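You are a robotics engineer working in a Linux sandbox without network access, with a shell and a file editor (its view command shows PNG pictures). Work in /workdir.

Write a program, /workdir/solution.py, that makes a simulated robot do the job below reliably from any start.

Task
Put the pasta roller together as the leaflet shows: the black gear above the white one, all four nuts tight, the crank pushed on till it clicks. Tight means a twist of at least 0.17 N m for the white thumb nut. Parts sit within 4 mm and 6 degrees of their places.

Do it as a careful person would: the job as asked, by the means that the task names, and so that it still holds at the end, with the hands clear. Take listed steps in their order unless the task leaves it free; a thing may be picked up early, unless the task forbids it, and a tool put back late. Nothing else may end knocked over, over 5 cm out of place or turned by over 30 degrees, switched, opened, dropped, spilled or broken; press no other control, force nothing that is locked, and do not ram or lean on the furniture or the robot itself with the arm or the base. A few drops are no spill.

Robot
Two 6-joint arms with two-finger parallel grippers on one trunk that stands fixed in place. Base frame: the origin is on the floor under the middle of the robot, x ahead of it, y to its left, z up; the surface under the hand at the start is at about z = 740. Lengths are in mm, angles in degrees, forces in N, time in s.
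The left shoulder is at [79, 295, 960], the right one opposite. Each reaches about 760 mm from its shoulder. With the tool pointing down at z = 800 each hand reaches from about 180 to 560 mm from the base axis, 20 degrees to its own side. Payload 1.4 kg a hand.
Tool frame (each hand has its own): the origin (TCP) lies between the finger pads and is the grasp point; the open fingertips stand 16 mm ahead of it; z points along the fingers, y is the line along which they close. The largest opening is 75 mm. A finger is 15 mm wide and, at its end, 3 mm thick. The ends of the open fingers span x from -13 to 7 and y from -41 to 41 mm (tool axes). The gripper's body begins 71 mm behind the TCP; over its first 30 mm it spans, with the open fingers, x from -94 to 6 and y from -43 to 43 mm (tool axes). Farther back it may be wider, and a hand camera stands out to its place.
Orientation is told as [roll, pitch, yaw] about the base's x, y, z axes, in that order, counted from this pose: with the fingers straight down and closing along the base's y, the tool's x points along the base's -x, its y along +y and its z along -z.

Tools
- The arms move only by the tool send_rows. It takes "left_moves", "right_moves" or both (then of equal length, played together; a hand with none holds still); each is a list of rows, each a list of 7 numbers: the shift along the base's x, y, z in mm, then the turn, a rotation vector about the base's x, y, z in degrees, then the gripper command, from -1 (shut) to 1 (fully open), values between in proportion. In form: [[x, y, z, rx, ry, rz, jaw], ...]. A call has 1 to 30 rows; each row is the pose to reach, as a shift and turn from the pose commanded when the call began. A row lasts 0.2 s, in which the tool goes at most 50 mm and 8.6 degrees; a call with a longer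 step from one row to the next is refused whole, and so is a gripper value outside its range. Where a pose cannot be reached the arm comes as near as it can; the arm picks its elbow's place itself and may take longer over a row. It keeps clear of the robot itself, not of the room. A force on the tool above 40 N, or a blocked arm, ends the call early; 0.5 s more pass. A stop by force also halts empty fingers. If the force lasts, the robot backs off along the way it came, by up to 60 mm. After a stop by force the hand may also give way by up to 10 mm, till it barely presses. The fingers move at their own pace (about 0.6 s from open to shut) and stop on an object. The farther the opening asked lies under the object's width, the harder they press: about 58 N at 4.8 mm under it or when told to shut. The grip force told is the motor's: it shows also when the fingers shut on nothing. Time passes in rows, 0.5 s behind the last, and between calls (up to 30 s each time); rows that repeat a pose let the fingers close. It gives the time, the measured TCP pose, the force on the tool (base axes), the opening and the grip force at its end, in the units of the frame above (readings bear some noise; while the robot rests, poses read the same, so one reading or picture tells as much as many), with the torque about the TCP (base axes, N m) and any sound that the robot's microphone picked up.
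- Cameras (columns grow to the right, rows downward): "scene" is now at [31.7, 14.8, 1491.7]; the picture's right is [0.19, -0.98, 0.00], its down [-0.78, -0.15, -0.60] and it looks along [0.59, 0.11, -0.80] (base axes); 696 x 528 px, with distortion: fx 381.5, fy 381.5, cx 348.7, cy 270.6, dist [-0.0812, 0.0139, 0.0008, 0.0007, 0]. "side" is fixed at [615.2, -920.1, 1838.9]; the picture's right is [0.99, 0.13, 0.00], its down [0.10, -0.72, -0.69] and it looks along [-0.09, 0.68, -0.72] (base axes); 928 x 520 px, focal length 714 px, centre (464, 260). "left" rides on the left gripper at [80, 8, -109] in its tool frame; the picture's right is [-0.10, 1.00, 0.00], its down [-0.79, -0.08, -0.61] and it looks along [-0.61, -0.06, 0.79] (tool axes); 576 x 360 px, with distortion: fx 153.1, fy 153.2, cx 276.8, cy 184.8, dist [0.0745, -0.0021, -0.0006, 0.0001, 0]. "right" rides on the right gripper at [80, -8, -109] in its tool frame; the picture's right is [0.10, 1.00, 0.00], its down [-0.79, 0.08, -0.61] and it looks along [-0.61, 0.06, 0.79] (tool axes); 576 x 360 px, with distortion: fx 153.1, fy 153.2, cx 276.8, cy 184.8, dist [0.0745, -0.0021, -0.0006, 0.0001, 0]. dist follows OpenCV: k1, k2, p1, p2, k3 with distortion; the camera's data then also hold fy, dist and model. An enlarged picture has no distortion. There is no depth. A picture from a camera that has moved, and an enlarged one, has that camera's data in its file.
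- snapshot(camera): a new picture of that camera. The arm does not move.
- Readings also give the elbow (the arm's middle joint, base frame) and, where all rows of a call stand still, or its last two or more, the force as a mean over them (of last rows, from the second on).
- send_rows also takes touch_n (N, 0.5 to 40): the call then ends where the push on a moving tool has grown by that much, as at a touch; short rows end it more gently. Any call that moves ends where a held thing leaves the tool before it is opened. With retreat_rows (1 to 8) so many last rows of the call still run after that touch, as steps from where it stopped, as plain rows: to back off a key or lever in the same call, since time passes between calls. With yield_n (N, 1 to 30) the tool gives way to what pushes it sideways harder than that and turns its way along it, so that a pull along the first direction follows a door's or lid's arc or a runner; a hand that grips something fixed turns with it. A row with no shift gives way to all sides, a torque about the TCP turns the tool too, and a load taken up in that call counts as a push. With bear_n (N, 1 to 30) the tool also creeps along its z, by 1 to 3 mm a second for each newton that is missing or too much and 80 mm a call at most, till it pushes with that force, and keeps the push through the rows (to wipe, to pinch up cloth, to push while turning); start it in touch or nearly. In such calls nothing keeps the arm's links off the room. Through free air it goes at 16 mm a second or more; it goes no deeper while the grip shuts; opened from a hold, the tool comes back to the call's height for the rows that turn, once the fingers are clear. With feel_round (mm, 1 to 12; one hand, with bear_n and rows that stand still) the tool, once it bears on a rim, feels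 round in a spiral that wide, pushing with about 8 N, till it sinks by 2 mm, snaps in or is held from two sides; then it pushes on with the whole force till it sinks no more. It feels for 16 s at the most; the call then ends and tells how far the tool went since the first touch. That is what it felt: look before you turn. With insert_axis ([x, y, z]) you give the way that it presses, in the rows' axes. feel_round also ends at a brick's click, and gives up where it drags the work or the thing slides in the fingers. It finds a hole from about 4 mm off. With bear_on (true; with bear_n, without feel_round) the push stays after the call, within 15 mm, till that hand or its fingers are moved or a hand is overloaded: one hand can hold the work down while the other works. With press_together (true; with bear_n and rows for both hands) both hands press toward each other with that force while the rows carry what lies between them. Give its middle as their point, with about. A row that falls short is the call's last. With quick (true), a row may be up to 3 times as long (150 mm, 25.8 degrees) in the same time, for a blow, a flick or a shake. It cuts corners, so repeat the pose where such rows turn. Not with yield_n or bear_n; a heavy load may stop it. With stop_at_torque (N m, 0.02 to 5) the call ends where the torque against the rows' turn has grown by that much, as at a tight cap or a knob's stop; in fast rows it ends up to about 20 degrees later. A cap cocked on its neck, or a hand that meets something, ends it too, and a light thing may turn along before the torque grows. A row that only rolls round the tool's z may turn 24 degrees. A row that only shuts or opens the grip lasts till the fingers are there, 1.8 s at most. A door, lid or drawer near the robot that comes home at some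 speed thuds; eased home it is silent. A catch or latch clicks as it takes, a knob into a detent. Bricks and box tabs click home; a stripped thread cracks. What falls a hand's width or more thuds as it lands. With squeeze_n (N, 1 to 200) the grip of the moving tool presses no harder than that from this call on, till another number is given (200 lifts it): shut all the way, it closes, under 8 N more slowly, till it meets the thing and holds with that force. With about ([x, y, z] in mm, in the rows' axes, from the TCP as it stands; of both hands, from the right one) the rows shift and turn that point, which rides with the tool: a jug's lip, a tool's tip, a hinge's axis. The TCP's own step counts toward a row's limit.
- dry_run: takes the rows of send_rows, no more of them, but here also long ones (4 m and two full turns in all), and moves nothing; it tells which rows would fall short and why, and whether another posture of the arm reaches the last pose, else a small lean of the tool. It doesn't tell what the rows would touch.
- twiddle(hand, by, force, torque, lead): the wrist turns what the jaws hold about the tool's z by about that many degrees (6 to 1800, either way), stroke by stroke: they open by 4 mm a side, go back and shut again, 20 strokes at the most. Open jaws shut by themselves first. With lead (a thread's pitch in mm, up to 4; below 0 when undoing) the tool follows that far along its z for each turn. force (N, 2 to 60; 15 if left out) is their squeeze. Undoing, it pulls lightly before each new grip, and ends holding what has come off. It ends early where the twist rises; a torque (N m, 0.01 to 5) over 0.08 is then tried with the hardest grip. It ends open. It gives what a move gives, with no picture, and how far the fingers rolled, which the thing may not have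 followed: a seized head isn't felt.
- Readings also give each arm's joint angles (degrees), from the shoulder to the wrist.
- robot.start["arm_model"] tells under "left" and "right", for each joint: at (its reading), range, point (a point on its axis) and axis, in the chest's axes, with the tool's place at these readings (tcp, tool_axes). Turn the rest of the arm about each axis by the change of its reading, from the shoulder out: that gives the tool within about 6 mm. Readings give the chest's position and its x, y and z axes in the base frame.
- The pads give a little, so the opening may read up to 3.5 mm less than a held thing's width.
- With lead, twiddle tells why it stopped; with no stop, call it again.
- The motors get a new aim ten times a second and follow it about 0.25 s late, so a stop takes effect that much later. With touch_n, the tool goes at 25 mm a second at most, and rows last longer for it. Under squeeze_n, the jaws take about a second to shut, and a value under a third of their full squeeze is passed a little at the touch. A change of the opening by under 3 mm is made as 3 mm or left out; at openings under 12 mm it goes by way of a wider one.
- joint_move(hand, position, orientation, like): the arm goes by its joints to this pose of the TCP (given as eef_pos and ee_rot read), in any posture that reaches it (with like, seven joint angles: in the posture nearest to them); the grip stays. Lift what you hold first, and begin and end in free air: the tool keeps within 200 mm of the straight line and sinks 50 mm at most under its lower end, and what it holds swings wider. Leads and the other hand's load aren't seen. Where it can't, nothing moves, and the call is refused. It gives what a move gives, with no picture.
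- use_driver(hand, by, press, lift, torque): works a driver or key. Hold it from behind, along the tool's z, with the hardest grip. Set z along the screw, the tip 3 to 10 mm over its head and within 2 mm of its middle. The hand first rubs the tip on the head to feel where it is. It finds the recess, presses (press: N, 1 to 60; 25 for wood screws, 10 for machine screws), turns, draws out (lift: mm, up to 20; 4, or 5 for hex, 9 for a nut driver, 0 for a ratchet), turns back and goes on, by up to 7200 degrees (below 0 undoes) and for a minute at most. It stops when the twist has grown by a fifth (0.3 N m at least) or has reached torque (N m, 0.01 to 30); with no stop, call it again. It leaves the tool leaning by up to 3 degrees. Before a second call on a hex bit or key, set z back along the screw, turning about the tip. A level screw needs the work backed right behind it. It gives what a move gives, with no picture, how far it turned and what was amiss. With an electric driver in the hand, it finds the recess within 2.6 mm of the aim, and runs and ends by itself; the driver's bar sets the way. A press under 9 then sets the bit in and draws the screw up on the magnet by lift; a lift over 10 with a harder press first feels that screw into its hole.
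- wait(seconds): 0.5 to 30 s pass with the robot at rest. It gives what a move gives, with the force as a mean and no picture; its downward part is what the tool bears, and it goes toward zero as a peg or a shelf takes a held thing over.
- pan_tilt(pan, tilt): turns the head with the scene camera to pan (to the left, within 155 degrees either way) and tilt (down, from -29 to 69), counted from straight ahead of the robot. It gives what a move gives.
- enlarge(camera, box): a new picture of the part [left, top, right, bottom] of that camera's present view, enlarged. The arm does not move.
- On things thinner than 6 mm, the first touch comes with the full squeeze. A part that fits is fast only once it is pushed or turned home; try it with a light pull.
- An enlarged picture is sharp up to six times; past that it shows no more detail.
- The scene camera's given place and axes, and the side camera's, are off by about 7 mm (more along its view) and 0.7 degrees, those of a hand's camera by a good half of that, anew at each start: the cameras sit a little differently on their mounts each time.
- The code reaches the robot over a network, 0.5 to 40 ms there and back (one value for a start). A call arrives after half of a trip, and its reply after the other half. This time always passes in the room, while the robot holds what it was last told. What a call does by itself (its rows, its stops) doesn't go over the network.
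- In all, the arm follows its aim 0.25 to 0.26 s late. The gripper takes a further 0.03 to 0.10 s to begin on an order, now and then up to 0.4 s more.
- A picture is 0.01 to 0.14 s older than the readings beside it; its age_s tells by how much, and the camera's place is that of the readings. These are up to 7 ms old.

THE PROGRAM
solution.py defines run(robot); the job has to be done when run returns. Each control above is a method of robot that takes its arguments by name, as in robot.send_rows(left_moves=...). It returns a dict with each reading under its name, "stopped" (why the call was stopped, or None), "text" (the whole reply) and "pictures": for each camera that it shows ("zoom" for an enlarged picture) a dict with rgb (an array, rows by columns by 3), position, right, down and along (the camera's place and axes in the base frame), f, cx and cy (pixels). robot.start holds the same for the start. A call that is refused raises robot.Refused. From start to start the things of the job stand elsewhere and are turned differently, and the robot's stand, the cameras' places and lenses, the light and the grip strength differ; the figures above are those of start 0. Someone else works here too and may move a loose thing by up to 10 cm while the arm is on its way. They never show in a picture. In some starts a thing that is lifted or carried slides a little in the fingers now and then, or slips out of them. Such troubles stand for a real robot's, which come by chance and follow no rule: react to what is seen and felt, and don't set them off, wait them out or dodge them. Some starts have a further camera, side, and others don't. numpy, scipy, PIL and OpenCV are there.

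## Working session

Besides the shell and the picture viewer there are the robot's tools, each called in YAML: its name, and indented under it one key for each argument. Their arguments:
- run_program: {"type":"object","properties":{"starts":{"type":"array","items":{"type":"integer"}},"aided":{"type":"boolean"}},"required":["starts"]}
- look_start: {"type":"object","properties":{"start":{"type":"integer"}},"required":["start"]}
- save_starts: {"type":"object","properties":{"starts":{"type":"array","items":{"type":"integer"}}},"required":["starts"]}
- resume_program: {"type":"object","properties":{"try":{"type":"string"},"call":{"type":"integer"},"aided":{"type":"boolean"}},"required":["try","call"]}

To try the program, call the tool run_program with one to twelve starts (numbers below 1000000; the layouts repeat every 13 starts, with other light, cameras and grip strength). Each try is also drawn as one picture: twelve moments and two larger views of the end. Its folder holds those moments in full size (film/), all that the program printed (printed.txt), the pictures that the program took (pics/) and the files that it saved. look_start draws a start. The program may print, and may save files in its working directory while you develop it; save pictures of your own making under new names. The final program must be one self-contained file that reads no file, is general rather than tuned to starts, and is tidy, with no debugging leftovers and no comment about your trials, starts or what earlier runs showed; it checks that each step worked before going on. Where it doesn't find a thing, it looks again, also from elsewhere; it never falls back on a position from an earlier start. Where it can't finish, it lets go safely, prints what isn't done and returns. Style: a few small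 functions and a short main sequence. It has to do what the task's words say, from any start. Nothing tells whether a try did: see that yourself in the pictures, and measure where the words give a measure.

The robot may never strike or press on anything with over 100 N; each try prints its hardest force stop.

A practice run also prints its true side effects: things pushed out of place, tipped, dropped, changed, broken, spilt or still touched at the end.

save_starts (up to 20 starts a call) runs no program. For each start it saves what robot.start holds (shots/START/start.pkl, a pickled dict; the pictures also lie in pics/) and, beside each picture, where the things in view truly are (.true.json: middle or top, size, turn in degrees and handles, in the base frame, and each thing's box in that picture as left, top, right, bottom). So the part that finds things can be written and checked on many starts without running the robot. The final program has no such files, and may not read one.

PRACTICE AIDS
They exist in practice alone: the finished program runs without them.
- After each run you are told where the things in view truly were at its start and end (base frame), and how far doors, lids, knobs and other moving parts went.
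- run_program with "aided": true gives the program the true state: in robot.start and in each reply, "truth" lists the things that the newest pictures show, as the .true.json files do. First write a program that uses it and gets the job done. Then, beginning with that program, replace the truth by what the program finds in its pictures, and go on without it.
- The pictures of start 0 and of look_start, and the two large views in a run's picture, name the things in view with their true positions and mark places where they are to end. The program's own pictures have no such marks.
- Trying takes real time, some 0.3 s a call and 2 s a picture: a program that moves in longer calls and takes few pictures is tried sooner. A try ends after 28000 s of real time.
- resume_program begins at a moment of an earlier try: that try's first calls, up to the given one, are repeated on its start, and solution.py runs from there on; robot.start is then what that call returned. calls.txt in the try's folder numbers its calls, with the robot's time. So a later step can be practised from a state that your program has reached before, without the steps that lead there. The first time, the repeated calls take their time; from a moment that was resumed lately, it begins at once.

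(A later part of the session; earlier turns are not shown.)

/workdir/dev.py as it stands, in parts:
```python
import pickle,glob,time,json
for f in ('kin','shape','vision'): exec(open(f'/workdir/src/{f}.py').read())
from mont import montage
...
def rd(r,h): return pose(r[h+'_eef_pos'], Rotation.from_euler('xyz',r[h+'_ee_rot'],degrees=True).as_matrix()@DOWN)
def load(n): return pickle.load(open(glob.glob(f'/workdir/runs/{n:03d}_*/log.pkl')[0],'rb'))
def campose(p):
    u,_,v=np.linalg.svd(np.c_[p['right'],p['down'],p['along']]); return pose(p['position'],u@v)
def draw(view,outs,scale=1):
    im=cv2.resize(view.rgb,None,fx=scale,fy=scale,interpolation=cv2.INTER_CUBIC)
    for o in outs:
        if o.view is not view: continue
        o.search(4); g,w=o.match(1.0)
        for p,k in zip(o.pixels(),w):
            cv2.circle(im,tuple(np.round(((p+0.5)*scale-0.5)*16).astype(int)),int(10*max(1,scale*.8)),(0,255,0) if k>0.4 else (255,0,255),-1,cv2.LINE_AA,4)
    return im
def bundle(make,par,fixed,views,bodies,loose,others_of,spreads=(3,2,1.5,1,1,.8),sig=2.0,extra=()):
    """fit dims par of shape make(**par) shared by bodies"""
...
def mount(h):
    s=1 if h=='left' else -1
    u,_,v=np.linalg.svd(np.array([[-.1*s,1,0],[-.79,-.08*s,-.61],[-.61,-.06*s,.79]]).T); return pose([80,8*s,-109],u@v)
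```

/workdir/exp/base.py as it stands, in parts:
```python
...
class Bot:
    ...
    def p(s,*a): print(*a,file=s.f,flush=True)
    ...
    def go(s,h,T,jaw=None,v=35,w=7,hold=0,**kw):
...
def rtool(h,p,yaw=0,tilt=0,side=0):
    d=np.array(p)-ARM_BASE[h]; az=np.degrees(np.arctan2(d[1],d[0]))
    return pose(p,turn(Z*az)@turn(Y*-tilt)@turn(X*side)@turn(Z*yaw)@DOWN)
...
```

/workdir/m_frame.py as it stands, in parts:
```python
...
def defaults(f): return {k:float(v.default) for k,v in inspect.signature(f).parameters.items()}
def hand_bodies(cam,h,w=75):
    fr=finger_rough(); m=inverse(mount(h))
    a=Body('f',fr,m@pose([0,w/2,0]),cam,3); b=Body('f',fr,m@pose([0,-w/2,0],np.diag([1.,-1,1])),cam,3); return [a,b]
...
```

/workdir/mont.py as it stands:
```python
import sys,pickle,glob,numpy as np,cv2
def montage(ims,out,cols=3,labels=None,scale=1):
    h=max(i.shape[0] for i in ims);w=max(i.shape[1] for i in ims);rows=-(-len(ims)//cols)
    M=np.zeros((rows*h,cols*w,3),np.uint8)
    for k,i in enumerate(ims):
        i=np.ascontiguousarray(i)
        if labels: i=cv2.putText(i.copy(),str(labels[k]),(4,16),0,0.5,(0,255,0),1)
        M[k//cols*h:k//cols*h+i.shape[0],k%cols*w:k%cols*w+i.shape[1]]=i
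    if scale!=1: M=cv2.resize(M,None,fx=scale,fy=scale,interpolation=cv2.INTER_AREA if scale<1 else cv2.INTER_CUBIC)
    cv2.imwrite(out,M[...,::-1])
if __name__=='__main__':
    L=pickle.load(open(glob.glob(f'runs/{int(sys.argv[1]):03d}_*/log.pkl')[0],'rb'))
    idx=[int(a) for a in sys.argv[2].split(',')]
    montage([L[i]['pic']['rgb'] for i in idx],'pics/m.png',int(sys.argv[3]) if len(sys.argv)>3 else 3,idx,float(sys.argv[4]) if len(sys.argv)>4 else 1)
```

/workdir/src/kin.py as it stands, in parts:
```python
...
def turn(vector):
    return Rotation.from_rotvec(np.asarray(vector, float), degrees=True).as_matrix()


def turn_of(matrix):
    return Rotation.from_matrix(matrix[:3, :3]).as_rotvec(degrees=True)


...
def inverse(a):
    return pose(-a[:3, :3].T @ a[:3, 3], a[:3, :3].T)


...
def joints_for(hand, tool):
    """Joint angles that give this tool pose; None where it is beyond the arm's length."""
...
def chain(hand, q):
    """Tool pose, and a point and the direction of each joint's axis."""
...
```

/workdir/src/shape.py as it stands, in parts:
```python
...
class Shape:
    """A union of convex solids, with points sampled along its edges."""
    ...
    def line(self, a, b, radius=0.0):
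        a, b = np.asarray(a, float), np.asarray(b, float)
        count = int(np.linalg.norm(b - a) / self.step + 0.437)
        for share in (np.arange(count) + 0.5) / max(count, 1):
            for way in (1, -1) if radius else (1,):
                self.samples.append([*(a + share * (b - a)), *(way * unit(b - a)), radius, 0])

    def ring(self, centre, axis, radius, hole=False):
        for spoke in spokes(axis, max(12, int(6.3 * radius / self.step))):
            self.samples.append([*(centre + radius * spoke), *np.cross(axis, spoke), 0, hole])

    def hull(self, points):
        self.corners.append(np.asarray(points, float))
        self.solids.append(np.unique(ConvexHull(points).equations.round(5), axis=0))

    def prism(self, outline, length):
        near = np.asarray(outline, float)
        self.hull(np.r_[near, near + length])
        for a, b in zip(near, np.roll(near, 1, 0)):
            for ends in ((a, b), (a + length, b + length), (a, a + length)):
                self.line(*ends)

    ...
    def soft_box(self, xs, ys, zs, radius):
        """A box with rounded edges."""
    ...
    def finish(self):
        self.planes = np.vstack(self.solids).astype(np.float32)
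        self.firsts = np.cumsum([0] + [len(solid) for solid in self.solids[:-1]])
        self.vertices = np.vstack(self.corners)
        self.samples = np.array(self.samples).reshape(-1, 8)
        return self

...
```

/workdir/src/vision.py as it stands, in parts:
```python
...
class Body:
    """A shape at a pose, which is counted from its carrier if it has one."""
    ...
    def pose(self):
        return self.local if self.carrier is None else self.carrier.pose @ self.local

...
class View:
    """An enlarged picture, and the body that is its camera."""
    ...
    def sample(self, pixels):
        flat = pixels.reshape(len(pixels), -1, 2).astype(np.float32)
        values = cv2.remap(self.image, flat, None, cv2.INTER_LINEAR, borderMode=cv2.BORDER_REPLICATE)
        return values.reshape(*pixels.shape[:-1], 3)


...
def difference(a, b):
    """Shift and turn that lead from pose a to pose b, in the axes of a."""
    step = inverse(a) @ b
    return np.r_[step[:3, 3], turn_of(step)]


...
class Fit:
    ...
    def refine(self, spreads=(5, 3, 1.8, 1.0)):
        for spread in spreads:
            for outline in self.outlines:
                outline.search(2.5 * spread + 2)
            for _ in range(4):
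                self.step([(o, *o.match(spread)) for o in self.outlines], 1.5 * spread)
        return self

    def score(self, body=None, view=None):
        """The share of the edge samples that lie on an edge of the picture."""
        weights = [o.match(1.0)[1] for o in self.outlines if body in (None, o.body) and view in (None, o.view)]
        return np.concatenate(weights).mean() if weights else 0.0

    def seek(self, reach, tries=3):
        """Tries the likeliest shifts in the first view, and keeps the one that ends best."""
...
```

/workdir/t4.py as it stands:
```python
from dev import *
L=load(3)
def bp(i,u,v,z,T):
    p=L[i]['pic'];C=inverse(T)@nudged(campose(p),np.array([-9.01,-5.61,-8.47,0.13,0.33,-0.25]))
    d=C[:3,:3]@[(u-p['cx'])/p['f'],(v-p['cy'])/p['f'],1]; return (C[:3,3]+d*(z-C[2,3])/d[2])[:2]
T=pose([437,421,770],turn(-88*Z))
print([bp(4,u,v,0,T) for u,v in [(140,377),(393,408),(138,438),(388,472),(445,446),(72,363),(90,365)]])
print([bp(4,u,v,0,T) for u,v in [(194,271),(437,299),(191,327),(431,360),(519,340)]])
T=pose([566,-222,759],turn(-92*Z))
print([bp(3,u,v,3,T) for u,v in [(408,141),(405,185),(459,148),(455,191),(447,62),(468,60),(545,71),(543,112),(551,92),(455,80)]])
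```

View /workdir/pics/m.png

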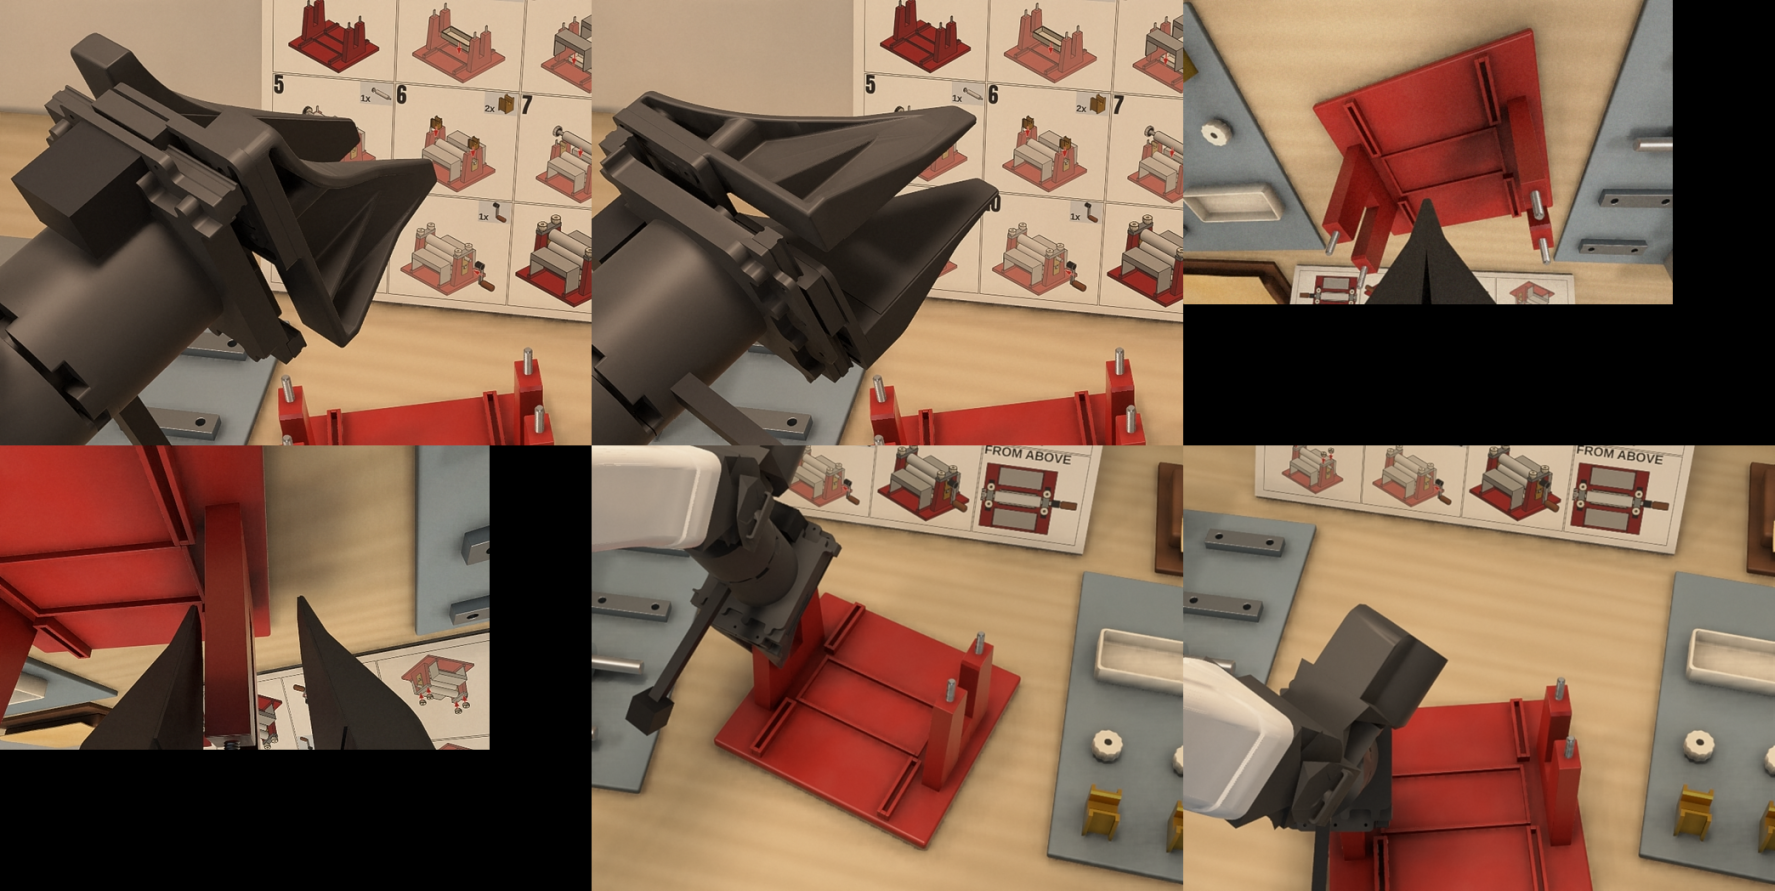

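```bash
cd /workdir && cat >> t4.py <<'EOF'
print([bp(4,u,v,0,pose([586,348,748],turn(-88*Z))) for u,v in [(8,468),(652,110)]])
print([bp(3,u,v,0,pose([449,-86,748],turn(-91.8*Z))) for u,v in [(25,433),(585,36)]])
EOF
python3 t4.py | tail -2
cat > src/parts.py <<'EOF'


# ---------------------------------------------------------------- the parts
# Each has x along the rollers, toward the crank, and z up, as it sits in the finished machine.

SIGNS = (-1, 1)


def frame_shape():
    s = Shape(3)
    s.soft_box((-99.6, 99.6), (-92.7, 92.7), (4.2, 13.6), 2.8)
    for a in SIGNS:
        s.box((a * 72.05, a * 87.9), (-10.6, 10.6), (13.6, 46.1))
        s.box((a * 55.8, a * 58.6), (-26.7, 26.7), (13.6, 17.9))
        s.box((-55.8, 55.8), (a * 23.9, a * 26.7), (13.6, 17.9))
        for b in SIGNS:
            post = ((10.6, 13.6), (45.8, 13.6), (35.9, 115), (12.2, 115), (10.6, 111.2))
            s.prism([(a * 72.05, b * y, z) for y, z in post], a * 15.85 * X)
            s.rod((a * 80, b * 25, 0), Z, (115, 137), 2.85)
            for xs in ((54.2, 57.1), (61.8, 64.7)):
                s.box(a * np.array(xs), (b * 31.3, b * 88.7), (13.6, 22.1))
            for ys in ((31.3, 34.2), (85.8, 88.7)):
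                s.box((a * 57.1, a * 61.8), b * np.array(ys), (13.6, 22.1))
    return s.finish()


def tray_shape():
    s = Shape(2.5)
    for a in SIGNS:
        s.box((a * 52.9, a * 55), (-19, 19), (0.4, 20))
        s.box((-51, 51), (a * 20.9, a * 23), (0.4, 20))
    s.samples = [sample for sample in s.samples if abs(sample[5]) < 0.5]
    for a, b in product(SIGNS, SIGNS):
        s.hull([(a * x, b * y, z) for x, y in ((55, 19), (52.9, 19), (51, 20.9), (51, 23), (54, 22)) for z in (0.4, 20)])
    s.hull(list(product((-53.5, 53.5), (-21.5, 21.5), (0.4, 3))))
    return s.finish()


def table_shape():
    s = Shape(2.5)
    s.box((-61, 61), (-25, 25), (56.2, 74))
    for a in SIGNS:
        s.box((a * 58.1, a * 61), (-25, 25), (0, 56.2))
    return s.finish()


def block_shape():
    s = Shape(1.5)
    s.box((-11.6, 11.6), (-6.3, 6.3), (0, 21))
    for b in SIGNS:
        s.box((-8.6, 8.6), (b * 6.3, b * 10.05), (0, 34))
        for a in SIGNS:
            s.box((a * 8.6, a * 11.6), (b * 6.3, b * 14), (0, 34))
    return s.finish()


def roller_shape(shaft_end):
    s = Shape(2)
    s.rod((0, 0, 0), X, (-66.9, 66.9), 16)
    s.rod((0, 0, 0), X, (-95.3, shaft_end), 6)
    s.rod((0, 0, 0), X, (-104, -95.3), 17.5, outlined=False)
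    return s.finish()


def bridge_shape():
    s = Shape(1.5)
    s.box((-9, 9), (-37, 37), (0.4, 10))
    for b in SIGNS:
        s.ring(np.array([0, b * 25, 10]), Z, 3.45, hole=True)
    return s.finish()


def nut_shape():
    s = Shape(0.8)
    s.rod((0, 0, 0), Z, (5.3, 16), 11.5)
    s.rod((0, 0, 0), Z, (0, 5.3), 7, outlined=False)
    s.ring(16 * Z, Z, 3.1, hole=True)
    return s.finish()


def crank_shape():
    """The bore opens at the origin; the arm points along y."""
    s = Shape(1.5)
    s.rod((0, 0, 0), X, (0, 24.7), 10.95)
    s.ring(0 * X, X, 6.2, hole=True)
    s.box((17.1, 23.9), (0, 66.6), (-5.6, 5.6))
    s.rod((0, 60.7, 0), X, (26, 72), 11, outlined=False)
    s.line((32, 60.7, 0), (68, 60.7, 0), 11)
    s.ring(np.array([72, 60.7, 0]), X, 9.5)
    return s.finish()


SHAPES = {"frame": frame_shape(), "tray": tray_shape(), "table": table_shape(), "block": block_shape(),
          "white roller": roller_shape(93.8), "black roller": roller_shape(112), "bridge": bridge_shape(),
          "nut": nut_shape(), "crank": crank_shape()}
EOF
sed -i "s/('kin','shape','vision')/('kin','shape','vision','parts')/" dev.py
cat >> dev.py <<'EOF'
def truth_bodies(things):
    out=[]
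    for t in things:
        n=t['name']; c=np.array(t['centre']); y=t['yaw']
        k=[k for k,w in (('frame','frame'),('tray','tray'),('table','feed'),('block','block'),('white roller','white-g'),('black roller','black-g'),('bridge','bridge'),('nut','nut'),('crank','crank')) if w in n][0]
        if 'roller' in k: T=pose(c,turn((y-90)*Z))@pose([5 if k[0]=='w' else -4,0,0])
        else: T=pose([c[0],c[1],t['foot_top_z'][0]],turn(y*Z))
        out.append(Body(k,SHAPES[k],T))
    return out
def start_truth(s):
    T={}
    for f in glob.glob(f'/workdir/shots/{s}/pics/*.true.json'):
        for t in json.load(open(f))['things']: T[(t['name'],tuple(t['centre']))]=t
    return truth_bodies(T.values())
FLAT=[3,3,.01,.01,.01,2]
EOF
cat > m_arm2.py <<'EOF'
from dev import *
from m_frame import hand_bodies
L=load(4); B=start_truth(1); out=[]; E=np.eye(4); F=[b for b in B if b.name=='frame'][0]
from scipy.optimize import least_squares
x=np.zeros(6); M=mount('left')
def model(x,T): return chain('left',joints_for('left',T)+x)[0]@M
for i,e in enumerate(L):
    if e['kind']!='pic' or e['cam']!='left': continue
    T=rd(e['read'],'left'); cam=Body('cam',None,model(x,T)); v=View(e['pic'],cam)
    f=Fit([v],[b for b in B if b.pose[1,3]>0],{cam:[10]*3+[3]*3},hand_bodies(cam,'left',e['read']['left_grip_width'])).seek(60,5).refine()
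    x=least_squares(lambda y:np.r_[difference(model(y,T),cam.pose)/[1,1,1,.2,.2,.2],(y-x)/2],x).x
    out.append((e['tag'],e['cmd']['left'],T,campose(e['pic']),cam.pose,e['read']))
    print(i,e['tag'],'%.2f'%f.score(),'cmd',e['cmd']['left'][:3,3].round(),'read-cmd',T[:3,3]-e['cmd']['left'][:3,3],'pic-read',((campose(e['pic'])@inverse(M))[:3,3]-T[:3,3]).round(1),'true-pic',((cam.pose@inverse(M))[:3,3]-(campose(e['pic'])@inverse(M))[:3,3]).round(1),turn_of(cam.pose@inverse(campose(e['pic']))).round(1))
pickle.dump(out,open('arm2.pkl','wb'))
EOF
python3 m_arm2.py
```

```text
[array([-208.24, -180.71]), array([ 60.05, 119.47])]
[array([-35.23, -35.83]), array([235.27, 267.21])]
6 jaw 0.81 cmd [440. 160. 935.] read-cmd [-0.5 -1.3  1.8] pic-read [0.3 0.4 0.6] true-pic [-1.4 -0.3 -2.7] [-3.   0.7  2.8]
8 jaw 0.82 cmd [440. 160. 935.] read-cmd [ 0.7 -1.7  1.6] pic-read [0.3 0.7 0.4] true-pic [-1.5 -0.3 -2.8] [-3.   0.6  2.8]
10 jaw 0.83 cmd [440. 160. 935.] read-cmd [ 1.2 -1.4  1.9] pic-read [0.2 0.5 0.4] true-pic [-2.3  0.5 -3.3] [-3.1  0.3  2.8]
12 step 0.83 cmd [440. 162. 935.] read-cmd [ 1.5 -2.1  2. ] pic-read [0.3 0.6 0.5] true-pic [-2.3  0.2 -3.4] [-3.1  0.3  2.8]
14 step 0.84 cmd [440. 164. 935.] read-cmd [ 2.  -2.2  1.9] pic-read [0.4 0.5 0.5] true-pic [-2.3  0.1 -3.2] [-3.1  0.3  2.8]
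16 step 0.83 cmd [440. 168. 935.] read-cmd [ 2.5 -1.9  1. ] pic-read [0.4 0.6 0.6] true-pic [-2.4  0.1 -3.7] [-3.1  0.2  2.9]
18 step 0.82 cmd [440. 174. 935.] read-cmd [ 2.3 -1.7 -0.8] pic-read [0.3 0.5 0.4] true-pic [-2.1  0.2 -3.8] [-3.1  0.2  2.9]
20 step 0.81 cmd [440. 172. 935.] read-cmd [ 2.3  0.  -0.8] pic-read [0.3 0.5 0.5] true-pic [-2.   0.4 -3.8] [-3.1  0.2  2.9]
22 step 0.81 cmd [440. 170. 935.] read-cmd [ 2.1  1.2 -0.9] pic-read [0.1 0.7 0.8] true-pic [-1.7  0.9 -4.1] [-3.1  0.2  3. ]
24 step 0.82 cmd [440. 167. 935.] read-cmd [ 1.7  2.8 -0.7] pic-read [0.2 0.8 0.4] true-pic [-1.7  2.1 -3.9] [-3.1  0.1  3.1]
26 step 0.83 cmd [440. 164. 935.] read-cmd [ 0.8  2.5 -0.5] pic-read [0.1 0.3 0.2] true-pic [-1.7  2.3 -3.8] [-3.1  0.2  3.1]
28 step 0.83 cmd [440. 160. 935.] read-cmd [ 0.   2.5 -0.2] pic-read [0.1 0.5 0.5] true-pic [-1.6  2.  -3.6] [-3.1  0.2  3.1]
30 step 0.83 cmd [443. 160. 935.] read-cmd [0.6 1.  2.7] pic-read [0.2 0.4 0.6] true-pic [-1.6  2.3 -3.2] [-3.1  0.3  3.1]
32 step 0.83 cmd [446. 160. 935.] read-cmd [-0.2  0.5  2.5] pic-read [0.1 0.5 0.5] true-pic [-1.7  2.  -3.3] [-3.1  0.3  3.1]
34 step 0.80 cmd [452. 160. 935.] read-cmd [-0.7 -0.5  2.2] pic-read [0.3 0.6 0.3] true-pic [-1.5  1.2 -3.1] [-3.1  0.4  3. ]
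36 step 0.81 cmd [449. 160. 935.] read-cmd [ 2.1 -0.6  2.2] pic-read [0.3 0.5 0.4] true-pic [-1.4  1.3 -3.3] [-3.1  0.4  3. ]
38 step 0.83 cmd [446. 160. 935.] read-cmd [ 0.9  0.3 -2. ] pic-read [0.4 0.3 0.5] true-pic [-1.9  2.2 -3.6] [-3.1  0.3  3.1]
40 step 0.83 cmd [440. 160. 935.] read-cmd [ 0.7  1.7 -3.6] pic-read [0.2 0.4 0.6] true-pic [-1.8  2.5 -4.1] [-3.1  0.3  3.1]
42 step 0.84 cmd [440. 160. 931.] read-cmd [ 0.6  2.  -3.1] pic-read [0.1 0.3 0.8] true-pic [-1.8  2.3 -4. ] [-3.1  0.3  3.1]
44 step 0.84 cmd [440. 160. 927.] read-cmd [ 0.6  1.7 -1.8] pic-read [0.1 0.4 0.1] true-pic [-1.5  2.5 -3.6] [-3.1  0.3  3.1]
46 step 0.84 cmd [440. 160. 919.] read-cmd [-0.5  2.  -1.6] pic-read [-0.   0.4  0.2] true-pic [-1.1  2.6 -3.5] [-3.1  0.4  3.1]
48 step 0.84 cmd [440. 160. 923.] read-cmd [-0.4  2.4 -5.6] pic-read [0.1 0.4 0.3] true-pic [-1.3  2.3 -3.7] [-3.1  0.3  3. ]
50 step 0.85 cmd [440. 160. 927.] read-cmd [-0.9  2.7 -7.6] pic-read [0.2 0.3 0.3] true-pic [-1.7  2.1 -3.9] [-3.1  0.3  3.1]
52 step 0.84 cmd [440. 160. 931.] read-cmd [-2.   2.4 -8.1] pic-read [0.3 0.5 0.3] true-pic [-1.6  2.5 -3.9] [-3.1  0.3  3.1]
54 step 0.84 cmd [440. 160. 939.] read-cmd [-0.8  2.2 -6.2] pic-read [0.2 0.4 0.5] true-pic [-1.9  2.2 -3.9] [-3.1  0.3  3.1]
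56 rand 0.78 cmd [442. 195. 938.] read-cmd [ 3.54  0.75 -3.88] pic-read [0.1 0.7 0.3] true-pic [ 0.8  0.  -0.9] [-2.9  0.1  3.1]
58 rand 0.84 cmd [486. 141. 946.] read-cmd [ 0.42  2.28 -3.99] pic-read [-0.   0.5  0.4] true-pic [-3.4  4.6 -7. ] [-3.2  1.   2.5]
60 rand 0.81 cmd [416. 179. 941.] read-cmd [ 2.04 -0.54  3.54] pic-read [0.4 0.5 0.4] true-pic [-3.  -0.  -4.7] [-2.8  0.2  3.3]
62 rand 0.84 cmd [398. 126. 950.] read-cmd [-1.18 -2.33 -2.71] pic-read [0.2 0.3 0.4] true-pic [-4.6  3.1 -8.4] [-2.6  0.9  3. ]
64 rand 0.73 cmd [442. 112. 947.] read-cmd [-3.25  1.61  1.53] pic-read [0.3 0.8 0.2] true-pic [-1.5  0.2 -4. ] [-2.9  0.7  2.5]
66 rand 0.84 cmd [376. 153. 944.] read-cmd [ 0.36 -0.46 -0.69] pic-read [-0.1  0.5  0.3] true-pic [-4.   3.5 -8.9] [-2.8  1.   2.7]
68 rand 0.76 cmd [453. 126. 952.] read-cmd [-0.61  0.69  2.4 ] pic-read [0.2 0.4 0.4] true-pic [-2.7  0.7 -4.9] [-2.9  0.8  2.6]
71 rand 0.71 cmd [401. 452. 874.] read-cmd [ 0.09 -2.36  1.63] pic-read [0.6 0.7 0.7] true-pic [ 4.  -0.7 -0.7] [-3.  -1.9  3.4]
73 rand 0.74 cmd [407. 378. 877.] read-cmd [-0.89  3.14 -2.7 ] pic-read [0.4 0.5 0.3] true-pic [2.6 1.5 1.3] [-3.9 -1.4  2.7]
75 rand 0.71 cmd [418. 371. 873.] read-cmd [-0.87  1.89  0.69] pic-read [0.4 0.6 0.6] true-pic [2.3 0.9 2. ] [-4.  -1.2  2.7]
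77 rand 0.76 cmd [410. 434. 876.] read-cmd [ 0.87 -2.43  2.  ] pic-read [0.3 0.5 0.4] true-pic [4.6 0.8 0.4] [-3.2 -1.9  3.4]
79 rand 0.84 cmd [505. 412. 872.] read-cmd [-1.76  1.83 -5.09] pic-read [0.2 0.3 0.5] true-pic [-2.   3.8 -7.7] [-4.  -1.4  3. ]
81 rand 0.78 cmd [496. 459. 873.] read-cmd [-2.16 -0.85 -6.81] pic-read [0.2 0.3 0.6] true-pic [ 0.3 -0.3 -3.8] [-4.  -1.5  2.5]
84 rand 0.85 cmd [446. 106. 952.] read-cmd [-1.68  3.13  1.29] pic-read [0.1 0.5 0.8] true-pic [-4.5  3.  -5.7] [-2.3  1.1  3.3]
86 rand 0.88 cmd [427. 118. 943.] read-cmd [-0.79  0.14 -3.43] pic-read [0.2 0.7 0.7] true-pic [-5.3  2.5 -6.9] [-2.1  1.1  3.5]
88 rand 0.77 cmd [345. 163. 943.] read-cmd [-0.53 -1.92 -0.11] pic-read [0.5 0.4 0.5] true-pic [-1.5 -0.9 -2.5] [-2.9  0.7  2.2]
```

```bash
cd /workdir && cat > t5.py <<'EOF'
from dev import *
for n,h,lim in ((4,'left',999),(3,'right',88)):
  L=load(n); prev=None
  for i,e in enumerate(L[:lim]):
    if e['kind']!='go' or e['hand']!=h: continue
    qc=joints_for(h,e['cmd'][h]); q=joints_for(h,rd(e['read'],h))
    if prev is not None: print(i,'q',q[1:4].round(),'dq',' '.join('%6.2f'%v for v in q-prev),' lag',' '.join('%5.2f'%v for v in qc-q))
    prev=q
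EOF
python3 t5.py
```

```text
2 q [-25. 142. -38.] dq  11.31   4.79   8.21 -13.40 -10.97  91.03  lag  0.13  0.10  0.46 -0.16 -0.13  0.55
4 q [ -5. 105.  60.] dq  -3.20  19.84 -37.48  97.93  10.35 -91.17  lag -0.35  0.12  0.03  0.16  0.61 -0.25
5 q [30. 76. 64.] dq   1.53  35.11 -28.90   3.73   0.34  17.22  lag  0.28  0.38 -0.15  0.15 -0.09  0.49
7 q [30. 76. 64.] dq   0.00   0.31  -0.43   0.12  -0.00  -0.00  lag  0.28  0.06  0.28  0.03 -0.09  0.49
9 q [30. 75. 64.] dq   0.06   0.09  -0.20   0.11   0.01   0.04  lag  0.22 -0.02  0.47 -0.08 -0.10  0.45
11 q [30. 75. 64.] dq   0.19  -0.04   0.04   0.00   0.00   0.01  lag  0.29 -0.13  0.66 -0.16 -0.14  0.18
13 q [30. 76. 64.] dq   0.26  -0.14   0.23  -0.19   0.02  -0.07  lag  0.29 -0.14  0.65 -0.04 -0.21 -0.01
15 q [30. 76. 64.] dq   0.58   0.02   0.17   0.03  -0.03  -0.36  lag  0.25 -0.45  0.93 -0.22 -0.27 -0.17
17 q [30. 76. 64.] dq   0.78  -0.01   0.43   0.03  -0.06  -0.75  lag  0.26 -0.85  1.13 -0.46 -0.35 -0.20
19 q [30. 76. 64.] dq  -0.04   0.02  -0.03   0.01   0.01   0.04  lag  0.04 -0.74  0.95 -0.40 -0.31  0.02
21 q [30. 76. 64.] dq  -0.12   0.02  -0.00  -0.01   0.00   0.02  lag -0.11 -0.62  0.75 -0.32 -0.26  0.26
23 q [30. 76. 64.] dq  -0.20   0.01  -0.06   0.05   0.02   0.10  lag -0.31 -0.41  0.48 -0.26 -0.21  0.55
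25 q [30. 76. 64.] dq  -0.44   0.00  -0.04   0.01  -0.04   0.33  lag -0.27 -0.20  0.20 -0.17 -0.11  0.61
27 q [30. 76. 64.] dq  -0.52   0.08  -0.18   0.07  -0.01   0.51  lag -0.27  0.03 -0.08 -0.08 -0.01  0.61
29 q [30. 75. 64.] dq  -0.03   0.37  -1.23   0.32  -0.04   0.00  lag -0.11  0.36  0.07 -0.03  0.01  0.49
31 q [31. 74. 65.] dq  -0.01   0.59  -0.87   0.31   0.10   0.01  lag  0.02  0.48 -0.16  0.05 -0.11  0.35
33 q [32. 72. 65.] dq   0.10   1.40  -2.10   0.70  -0.00  -0.00  lag  0.17  0.53 -0.32  0.16 -0.15  0.11
35 q [32. 72. 65.] dq  -0.02  -0.04   0.06  -0.02   0.00   0.02  lag  0.07 -0.16  0.76 -0.22 -0.14  0.21
37 q [32. 73. 65.] dq  -0.03  -0.07   1.07  -0.08  -0.09  -0.03  lag -0.03 -0.81  0.80 -0.54 -0.03  0.36
39 q [31. 75. 65.] dq  -0.10  -1.10   2.07  -0.53   0.09   0.12  lag -0.18 -1.12  0.90 -0.77 -0.07  0.49
41 q [31. 76. 64.] dq   0.03  -0.00   0.80  -0.80  -0.01  -0.03  lag -0.22 -1.07  0.94 -0.86 -0.06  0.52
43 q [31. 77. 63.] dq  -0.01  -0.07   0.72  -0.78  -0.06   0.01  lag -0.20 -0.95  1.04 -0.96 -0.00  0.51
45 q [31. 78. 61.] dq  -0.01  -0.12   1.96  -1.84   0.00   0.01  lag -0.19 -0.67  0.66 -0.86 -0.00  0.51
47 q [31. 79. 61.] dq   0.06  -0.01   0.01  -0.00  -0.01  -0.06  lag -0.25 -0.75 -0.13  0.01  0.01  0.56
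49 q [31. 78. 62.] dq   0.00   0.04  -0.52   0.70   0.03   0.00  lag -0.26 -0.87 -0.41  0.19 -0.03  0.56
51 q [31. 78. 63.] dq  -0.09  -0.30  -0.33   0.63   0.01   0.08  lag -0.17 -0.62 -0.89  0.43 -0.04  0.47
53 q [31. 75. 65.] dq   0.01   0.05  -2.33   2.19   0.03  -0.02  lag -0.18 -0.75 -0.27  0.02 -0.07  0.49
55 q [29. 79. 67.] dq   8.84  -2.09   3.70   1.86  -1.52  38.47  lag  0.11 -0.91  0.59  0.36 -0.65  0.54
57 q [30. 77. 56.] dq -17.06   0.98  -1.81 -10.78   5.05 -116.21  lag -0.11 -0.77  0.34 -0.36 -0.52 -0.34
59 q [33. 70. 75.] dq   7.35   3.04  -7.06  19.46  -4.96  53.01  lag  0.30  0.50  0.17  0.28 -0.60  0.50
61 q [26. 82. 65.] dq -16.61  -7.20  11.48 -10.47  14.34 -14.51  lag  0.19 -1.06  0.98 -0.89  0.29 -0.81
63 q [29. 75. 63.] dq   8.73   3.01  -6.56  -2.34  -2.03  60.24  lag  0.25  0.47 -0.32 -0.50 -0.51  0.50
65 q [ 11. 102.  54.] dq  -8.96 -17.19  27.34  -8.89   0.26 -88.49  lag -0.13 -0.76  0.91 -0.79  0.24 -0.60
67 q [35. 64. 69.] dq   9.48  23.68 -38.49  15.55  -3.95  52.88  lag  0.17  1.03 -1.16  0.83 -0.41  0.59
69 q [17. 96. 58.] dq  31.44 -18.08  32.15 -11.60  -6.42  -2.99  lag -0.19 -0.71  0.41 -0.40 -0.48  0.13
70 q [30. 90. 57.] dq  19.62  12.94  -6.12  -0.49   6.37  38.81  lag  0.22  0.68 -0.64  0.44  0.36  0.48
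72 q [ 11. 118.  30.] dq  -5.48 -18.47  28.18 -27.20  -9.39   5.57  lag -0.27 -0.89  0.72 -0.71 -0.48  0.38
74 q [ 15. 113.  32.] dq  -1.86   3.91  -5.13   1.67  -4.27 -19.04  lag -0.10  0.40 -0.33  0.19 -0.57 -0.32
76 q [29. 92. 58.] dq   9.18  13.65 -21.45  26.28   5.86  33.11  lag  0.25  0.40 -0.17  0.14  0.39  0.58
78 q [38. 83. 46.] dq -21.34   8.79  -8.39 -12.23  13.48 -115.53  lag -0.23 -0.78  0.17 -0.16 -0.14 -0.48
80 q [37. 81. 44.] dq  13.74  -0.75  -2.02  -1.28 -18.76  21.99  lag  0.20 -0.93  0.12 -0.38 -0.48  0.26
82 q [17. 96. 57.] dq -14.14 -19.70  14.54  12.47   5.76  34.87  lag  0.09 -1.08  0.79  0.39  0.46  0.34
83 q [36. 62. 74.] dq -33.99  18.96 -33.62  16.94  -3.13 -43.76  lag -0.10  0.93 -1.25  0.45 -0.47 -0.37
85 q [32. 73. 72.] dq  -2.17  -4.50  10.55  -1.93   1.73 -19.65  lag -0.13 -0.77  0.46 -0.49  0.35 -0.51
87 q [  5. 107.  53.] dq  10.53 -26.48  34.81 -19.12  -1.56  89.82  lag  0.21 -0.67  0.73 -0.68  0.41  0.50
58 q [42. 88. 51.] dq  -3.92  -3.60   8.31  -3.87  -0.29  81.51  lag -0.37 -1.07  0.88 -0.67  0.07  0.50
61 q [36. 98. 47.] dq -13.22  -5.70   9.85  -4.21   0.01 -152.18  lag -0.36 -0.95  0.66 -0.51  0.06 -0.49
64 q [52. 67. 56.] dq   6.22  16.06 -31.09   8.89  -0.07  78.84  lag  0.33  0.76 -0.67  0.25  0.24  0.64
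67 q [48. 76. 51.] dq -14.83  -3.94   9.16  -4.29  -0.11  13.87  lag -0.19 -0.43 -0.41  0.24  0.23  0.42
70 q [49. 71. 35.] dq  14.74   0.70  -4.62 -16.15   0.98 -12.90  lag  0.17  0.83  0.02 -1.37 -0.19 -0.48
73 q [50. 73. 46.] dq -11.10   0.95   1.48  10.86  -0.04 -80.86  lag -0.20  0.58  0.22  0.42  0.20 -0.66
76 q [51. 70. 45.] dq   0.58   1.48  -2.53  -1.37  -0.79  93.85  lag  0.21 -1.23  0.91 -1.09  0.08  0.33
79 q [49. 74. 41.] dq   6.80  -2.24   4.13  -3.73 -19.84 -101.14  lag  0.29  1.14 -0.93  0.92 -0.57 -0.53
82 q [21. 90. 55.] dq   3.24 -27.97  15.98  13.78  -0.84  -3.41  lag  0.39 -0.10 -0.11  0.78 -0.52 -0.59
83 q [50. 42. 72.] dq  29.28  29.22 -48.02  16.95  20.78  90.73  lag  0.26  1.25 -1.39  0.63  0.32  0.42
86 q [48. 49. 69.] dq  -4.81  -2.55   6.78  -2.55  -0.14  31.91  lag -0.16 -1.13  0.76 -0.83 -0.35  0.50
```

```bash
cd /workdir && cat > exp/e4.py <<'EOF'
def main(b):
    h='left'; T=rtool(h,[380,100,900],20,0,0); b.go(h,T); q0=joints_for(h,T)
    def show(tag,r):
        q=joints_for(h,rd(r,h)); qc=joints_for(h,b.cmd[h])
        b.p('S %-6s %5.1f'%(tag,r['time_s']),'q',' '.join('%5.2f'%v for v in q-q0),' lag',' '.join('%5.2f'%v for v in qc-q),(rd(r,h)[:3,3]-b.cmd[h][:3,3]).round(1))
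    def rows(ds,tag):
        c=b.cmd[h]; R=[]
        for d in ds:
            P=chain(h,q0+d)[0]; R.append([*map(float,P[:3,3]-c[:3,3]),*map(float,turn_of(P@inverse(c))),1])
        r=b.r.send_rows(left_moves=R); b.cmd[h]=P; show(tag,r)
    show('go',b.last)
    for s in (.5,.5,2,5): show('wait',b.r.wait(seconds=s))
    u=np.array([1,1,-1,1,1,1.])
    for k in [1,2,3,4,5,6,5,4,3,2,1,0,-1,-2,-3,-4,-5]: rows([u*k*.25],'%.2f'%(k*.25))
    for s in (.5,4): show('wait',b.r.wait(seconds=s))
    for k in [-4,-3,-2,-1,0,1,2,3,4,5]: rows([u*k*.25],'%.2f'%(k*.25))
    for s in (.5,4): show('wait',b.r.wait(seconds=s))
    band=np.array([.3,.7,-.7,.6,.5,.55])
    for o in (0,-2,0,2,0):
        rows([u*o+band*a for a in (2,-1.8,1.6,-1.4,1.25,-1.1,1,-.9,.7,0)],'dith%d'%o)
EOF
cat src/kin.py exp/base.py exp/e4.py > solution.py
```

```text
(no output)
```

run_program:
  starts: [1]
  aided: true

```text
start 1: the program ran to its end; ended at 56 s after 41 calls; force stops 0; side effects: none; picture: runs/006_start1/film.png
truly, at the start (base frame, mm): red roller frame middle [535.0, 151.0, 808.0], turned -74.0 degrees; white-geared roller middle [434.0, 436.0, 770.0], turned 0.0 degrees; feed table middle [580.0, 490.0, 785.0], turned -90.0 degrees; bridge plate middle [580.0, 355.0, 753.0], turned 0.0 degrees; black-geared roller middle [504.0, 426.0, 770.0], turned 0.0 degrees; feed table middle [668.0, 490.0, 785.0], turned -90.0 degrees; bridge plate middle [660.0, 355.0, 753.0], turned 0.0 degrees; brass bearing block middle [427.0, -78.0, 765.0], turned -86.0 degrees; brass bearing block middle [431.0, -144.0, 765.0], turned -86.0 degrees; brass bearing block middle [435.0, -210.0, 765.0], turned -86.0 degrees; brass bearing block middle [439.0, -275.0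, 765.0], turned -86.0 degrees; flour tray middle [589.0, -107.0, 758.0], turned -86.0 degrees; white thumb nut middle [494.0, -74.0, 756.0], turned 94.0 degrees; white thumb nut middle [498.0, -140.0, 756.0], turned 94.0 degrees; white thumb nut middle [502.0, -205.0, 756.0], turned 94.0 degrees; white thumb nut middle [506.0, -271.0, 756.0], turned 94.0 degrees
truly, at the end (base frame, mm): red roller frame middle [535.0, 151.0, 808.0], turned -74.0 degrees; white-geared roller middle [434.0, 436.0, 770.0], turned 0.0 degrees; feed table middle [580.0, 490.0, 785.0], turned -90.0 degrees; bridge plate middle [580.0, 355.0, 753.0], turned 0.0 degrees; black-geared roller middle [504.0, 426.0, 770.0], turned 0.0 degrees; feed table middle [668.0, 490.0, 785.0], turned -90.0 degrees; bridge plate middle [660.0, 355.0, 753.0], turned 0.0 degrees; brass bearing block middle [427.0, -78.0, 765.0], turned -86.0 degrees; brass bearing block middle [431.0, -144.0, 765.0], turned -86.0 degrees; brass bearing block middle [435.0, -210.0, 765.0], turned -86.0 degrees; brass bearing block middle [439.0, -275.0, 765.0], turned -86.0 degrees; flour tray middle [589.0, -107.0, 758.0], turned -86.0 degrees; white thumb nut middle [494.0, -74.0, 756.0], turned 94.0 degrees; white thumb nut middle [498.0, -140.0, 756.0], turned 94.0 degrees; white thumb nut middle [502.0, -205.0, 756.0], turned 94.0 degrees; white thumb nut middle [506.0, -271.0, 756.0], turned 94.0 degrees
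```

```bash
cd /workdir && grep '^S' runs/006*/log.txt | cut -c3-
```

```text
go       3.0 q  0.15 -0.54  0.35 -0.25 -0.39 -0.75  lag -0.15  0.54 -0.35  0.25  0.39  0.75 [0.  0.5 2. ]
wait     4.0 q  0.05 -0.50  0.29 -0.44 -0.42 -0.64  lag -0.05  0.50 -0.29  0.44  0.42  0.64 [ 0.5 -0.8  1.9]
wait     5.0 q  0.04 -0.49  0.27 -0.43 -0.42 -0.63  lag -0.04  0.49 -0.27  0.43  0.42  0.63 [ 0.5 -0.9  1.9]
wait     7.5 q  0.04 -0.48  0.22 -0.40 -0.42 -0.64  lag -0.04  0.48 -0.22  0.40  0.42  0.64 [ 0.6 -0.9  2. ]
wait    13.0 q  0.03 -0.49  0.20 -0.46 -0.39 -0.62  lag -0.03  0.49 -0.20  0.46  0.39  0.62 [ 0.9 -1.1  2.1]
0.25    13.8 q  0.27  0.11 -0.61  0.28 -0.35 -0.26  lag -0.02  0.14  0.36 -0.03  0.60  0.51 [ 0.8 -1.9  2.3]
0.50    14.5 q  0.30  0.16 -0.64  0.39  0.03  0.11  lag  0.20  0.34  0.14  0.11  0.47  0.39 [ 0.  -2.8  2.7]
0.75    15.2 q  0.56  0.35 -0.69  0.69  0.10  0.34  lag  0.19  0.40 -0.06  0.06  0.65  0.41 [-1.2 -2.6  2.4]
1.00    15.9 q  0.83  0.29 -0.58  0.64  0.41  0.48  lag  0.17  0.71 -0.42  0.36  0.59  0.52 [-1.1 -2.2  2.8]
1.25    16.6 q  1.07  0.44 -0.62  0.75  0.76  0.73  lag  0.18  0.81 -0.63  0.50  0.49  0.52 [-1.3 -1.8  2.5]
1.50    17.4 q  1.28  1.05 -1.38  1.35  1.13  1.13  lag  0.22  0.45 -0.12  0.15  0.37  0.37 [-0.7 -2.1  2.3]
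1.25    18.1 q  1.21  1.02 -1.27  1.24  1.03  1.20  lag  0.04  0.23  0.02  0.01  0.22  0.05 [-0.1 -0.9  1.5]
1.00    18.8 q  1.03  0.98 -1.24  1.25  1.04  0.98  lag -0.03  0.02  0.24 -0.25 -0.04  0.02 [0.3 0.2 1.2]
0.75    19.5 q  0.98  1.00 -1.28  1.24  0.94  0.93  lag -0.23 -0.25  0.53 -0.49 -0.19 -0.18 [1.2 1.5 0.7]
0.50    20.3 q  0.73  0.93 -1.22  1.24  0.95  0.68  lag -0.23 -0.43  0.72 -0.74 -0.45 -0.18 [1.3 2.3 0.4]
0.25    21.1 q  0.60  0.95 -1.25  1.02  0.60  0.41  lag -0.35 -0.70  1.00 -0.77 -0.35 -0.16 [ 2.4  2.3 -0.3]
0.00    21.8 q  0.41  0.96 -1.20  0.93  0.19  0.20  lag -0.41 -0.96  1.20 -0.93 -0.19 -0.20 [ 2.4  2.2 -1. ]
-0.25   22.5 q  0.05  0.69 -0.60  0.51  0.22  0.16  lag -0.30 -0.94  0.85 -0.76 -0.47 -0.41 [ 1.6  2.6 -2.3]
-0.50   23.2 q -0.31  0.63 -0.48  0.32  0.16  0.02  lag -0.19 -1.13  0.98 -0.82 -0.66 -0.52 [ 1.6  2.3 -3.1]
-0.75   23.9 q -0.67  0.27 -0.13 -0.10 -0.22 -0.12  lag -0.08 -1.02  0.88 -0.65 -0.53 -0.63 [ 1.4  1.  -2.8]
-1.00   24.9 q -0.94  0.01  0.15 -0.44 -0.54 -0.56  lag -0.06 -1.01  0.85 -0.56 -0.46 -0.44 [ 1.4  0.8 -2.9]
-1.25   25.6 q -1.30 -0.18  0.28 -0.57 -0.48 -0.59  lag  0.05 -1.07  0.97 -0.68 -0.77 -0.66 [ 1.5  0.7 -2.9]
wait    26.6 q -1.31 -0.19  0.33 -0.60 -0.48 -0.59  lag  0.06 -1.06  0.92 -0.65 -0.77 -0.66 [ 1.4  0.7 -3. ]
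wait    31.1 q -1.32 -0.24  0.37 -0.60 -0.48 -0.57  lag  0.07 -1.01  0.88 -0.65 -0.77 -0.68 [ 1.2  0.7 -2.9]
-1.00   31.8 q -1.07 -0.26  0.50 -0.70 -0.80 -0.72  lag  0.07 -0.74  0.50 -0.30 -0.20 -0.28 [ 0.3 -0.3 -2.6]
-0.75   32.6 q -1.00 -0.24  0.54 -0.41 -0.70 -0.79  lag  0.25 -0.51  0.21 -0.34 -0.05  0.04 [-1.6 -0.8 -2.2]
-0.50   33.3 q -0.77 -0.30  0.58 -0.48 -0.67 -0.72  lag  0.27 -0.20 -0.08 -0.02  0.17  0.22 [-1.8 -1.4 -1.5]
-0.25   34.0 q -0.40 -0.22  0.50 -0.45 -0.57 -0.59  lag  0.15 -0.03 -0.25  0.20  0.32  0.34 [-1.3 -1.2 -1.1]
0.00    34.7 q -0.13 -0.10  0.22  0.02 -0.57 -0.46  lag  0.13  0.10 -0.22 -0.02  0.57  0.46 [-2.1 -1.3  0. ]
0.25    35.4 q  0.09 -0.08 -0.00  0.21 -0.25 -0.18  lag  0.16  0.33 -0.25  0.04  0.50  0.43 [-1.8 -1.5  1.2]
0.50    36.2 q  0.37 -0.02 -0.25  0.42  0.16  0.04  lag  0.13  0.52 -0.25  0.08  0.34  0.46 [-1.2 -1.1  2.4]
0.75    36.9 q  0.68  0.04 -0.27  0.39  0.16  0.23  lag  0.07  0.71 -0.48  0.36  0.59  0.52 [-1.1 -1.5  2.6]
1.00    37.6 q  0.81  0.04 -0.34  0.46  0.47  0.50  lag  0.19  0.96 -0.66  0.54  0.53  0.50 [-1.2 -2.1  3.3]
1.25    38.3 q  1.21  0.44 -0.65  0.91  0.50  0.59  lag  0.04  0.81 -0.60  0.34  0.75  0.66 [-1.6 -1.3  2.8]
wait    39.3 q  1.22  0.46 -0.69  0.93  0.50  0.59  lag  0.03  0.79 -0.56  0.32  0.75  0.66 [-1.5 -1.3  2.8]
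wait    43.9 q  1.22  0.40 -0.62  0.81  0.54  0.59  lag  0.03  0.85 -0.63  0.44  0.71  0.66 [-1.3 -1.3  2.8]
dith0   46.4 q  0.20  0.16  0.16 -0.01  0.00  0.00  lag -0.20 -0.16 -0.16  0.01 -0.00 -0.00 [-0.1  1.6 -1.6]
dith-2  48.9 q -1.90 -1.67  1.78 -1.71 -1.93 -1.89  lag -0.10 -0.33  0.22 -0.29 -0.07 -0.11 [ 0.   0.9 -1.1]
dith0   51.4 q -0.12  0.03 -0.01  0.10  0.06  0.02  lag  0.12 -0.03  0.01 -0.10 -0.06 -0.02 [-0.7 -0.3 -0.1]
dith2   53.9 q  1.87  1.66 -1.82  1.99  2.10  2.05  lag  0.13  0.34 -0.18  0.01 -0.10 -0.05 [-0.7 -0.3  1.5]
dith0   56.5 q  0.17  0.56 -0.17  0.11 -0.06 -0.07  lag -0.17 -0.56  0.17 -0.11  0.06  0.07 [ 0.3  1.  -2.8]
```

```bash
cd /workdir
cat > m_finger.py <<'EOF'
from dev import *
from m_frame import defaults
def finger(a0=5,a1=7,a2=2,a3=-3,b0=-7,b1=-13,b2=-30,b3=-80,t0=3,t1=5,t2=12,t3=38,r1=3,r2=-3,r3=-22,z1=5,z2=-20,z3=-66):
    s=Shape(1.2)
    S=[np.array([(a,0,z),(r,t,z),(b,min(t,6),z),(b,0,z)]) for z,a,b,t,r in ((16,a0,b0,t0,a0),(z1,a1,b1,t1,r1),(z2,a2,b2,t2,r2),(z3,a3,b3,t3,r3))]
    for p,q in zip(S,S[1:]):
        s.hull(np.r_[p,q])
        for u,v in zip(p,q): s.line(u,v)
    for u,v in zip(S[0],np.roll(S[0],1,0)): s.line(u,v)
    return s.finish()
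A=load(4);B=load(3); views=[];loose={};oth={};bodies=[]
for e,h in [(A[1],'left'),(A[3],'left'),(A[8],'left'),(A[10],'left'),(B[24],'left'),(B[90],'right')]:
    T=rd(e['read'],h); w=e['read'][h+'_grip_width']
    if e is not A[10]:
        if e['cam']=='scene':
            T=pose(T[:3,3],turn([-3,.7,2.8])@T[:3,:3]); cam=Body('cam',None,campose(e['pic'])); tool=Body('t',None,T); loose[tool]=[8]*3+[3]*3
        else:
            tool=Body('t',None,np.eye(4)); cam=Body('cam',None,inverse(T)@campose(e['pic'])); loose[cam]=[3]*3+[.3]*3
    fb=[Body('f',finger(),pose([0,w/2,0]),tool),Body('f',finger(),pose([0,-w/2,0],np.diag([1.,-1,1])),tool)]
    v=View(e['pic'],cam); k=list(loose)[-1]; p0=k.local
    f=Fit([v],fb,{k:loose[k]}).seek(70 if e['cam']=='scene' else 25); print(w,f.score(),difference(p0,k.local))
    views.append(v);oth[v]=fb;bodies+=fb
par=defaults(finger)
outs=bundle(finger,par,['z3'],views,bodies,loose,oth.get,spreads=(10,8,6,5,4,3,3,2,1.5,1),sig=5)
for k in list(loose)[2:]: print(k.local[:3,3])
montage([draw(v,outs) for v in views],'pics/m.png',3,scale=.8)
EOF
python3 m_finger.py
```

```text
37.9 0.3288649494076506 [-10.93  -9.41 -14.63   2.23  -0.72  -0.72]
37.9 0.36176652916962476 [ 2.56 -2.42 12.51 -0.78  2.38  1.49]
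25.9 0.48198652720669916 [ 1.68 -0.56  2.92  0.   -0.91 -0.02]
74.9 0.3222268170523702 [ 0.58  6.96 -2.59 -0.16 -0.05  0.28]
75.0 0.29462144107791716 [-2.26  2.5  -1.74  0.02 -0.04  0.02]
75.0 0.2532800975669743 [ 1.19  1.84  1.66 -0.06  0.02 -0.12]
a0=1.43(±1.1), a1=6.19(±1.1), a2=8.77(±1.1), a3=7.88(±1.1), b0=-8.88(±1.1), b1=-19.27(±1.2), b2=-29.68(±1.2), b3=-83.04(±1.3), t0=2.32, t1=5.67(±0.2), t2=9.23(±0.2), t3=39.20(±0.3), r1=-0.92(±1.2), r2=-1.40(±1.1), r3=-9.71(±1.2), z1=5.90(±0.3), z2=-10.08(±0.4) score 0.51
[  74.22   11.73 -103.93]
[  75.3     7.07 -106.69]
[  73.8    -6.2  -104.19]
```

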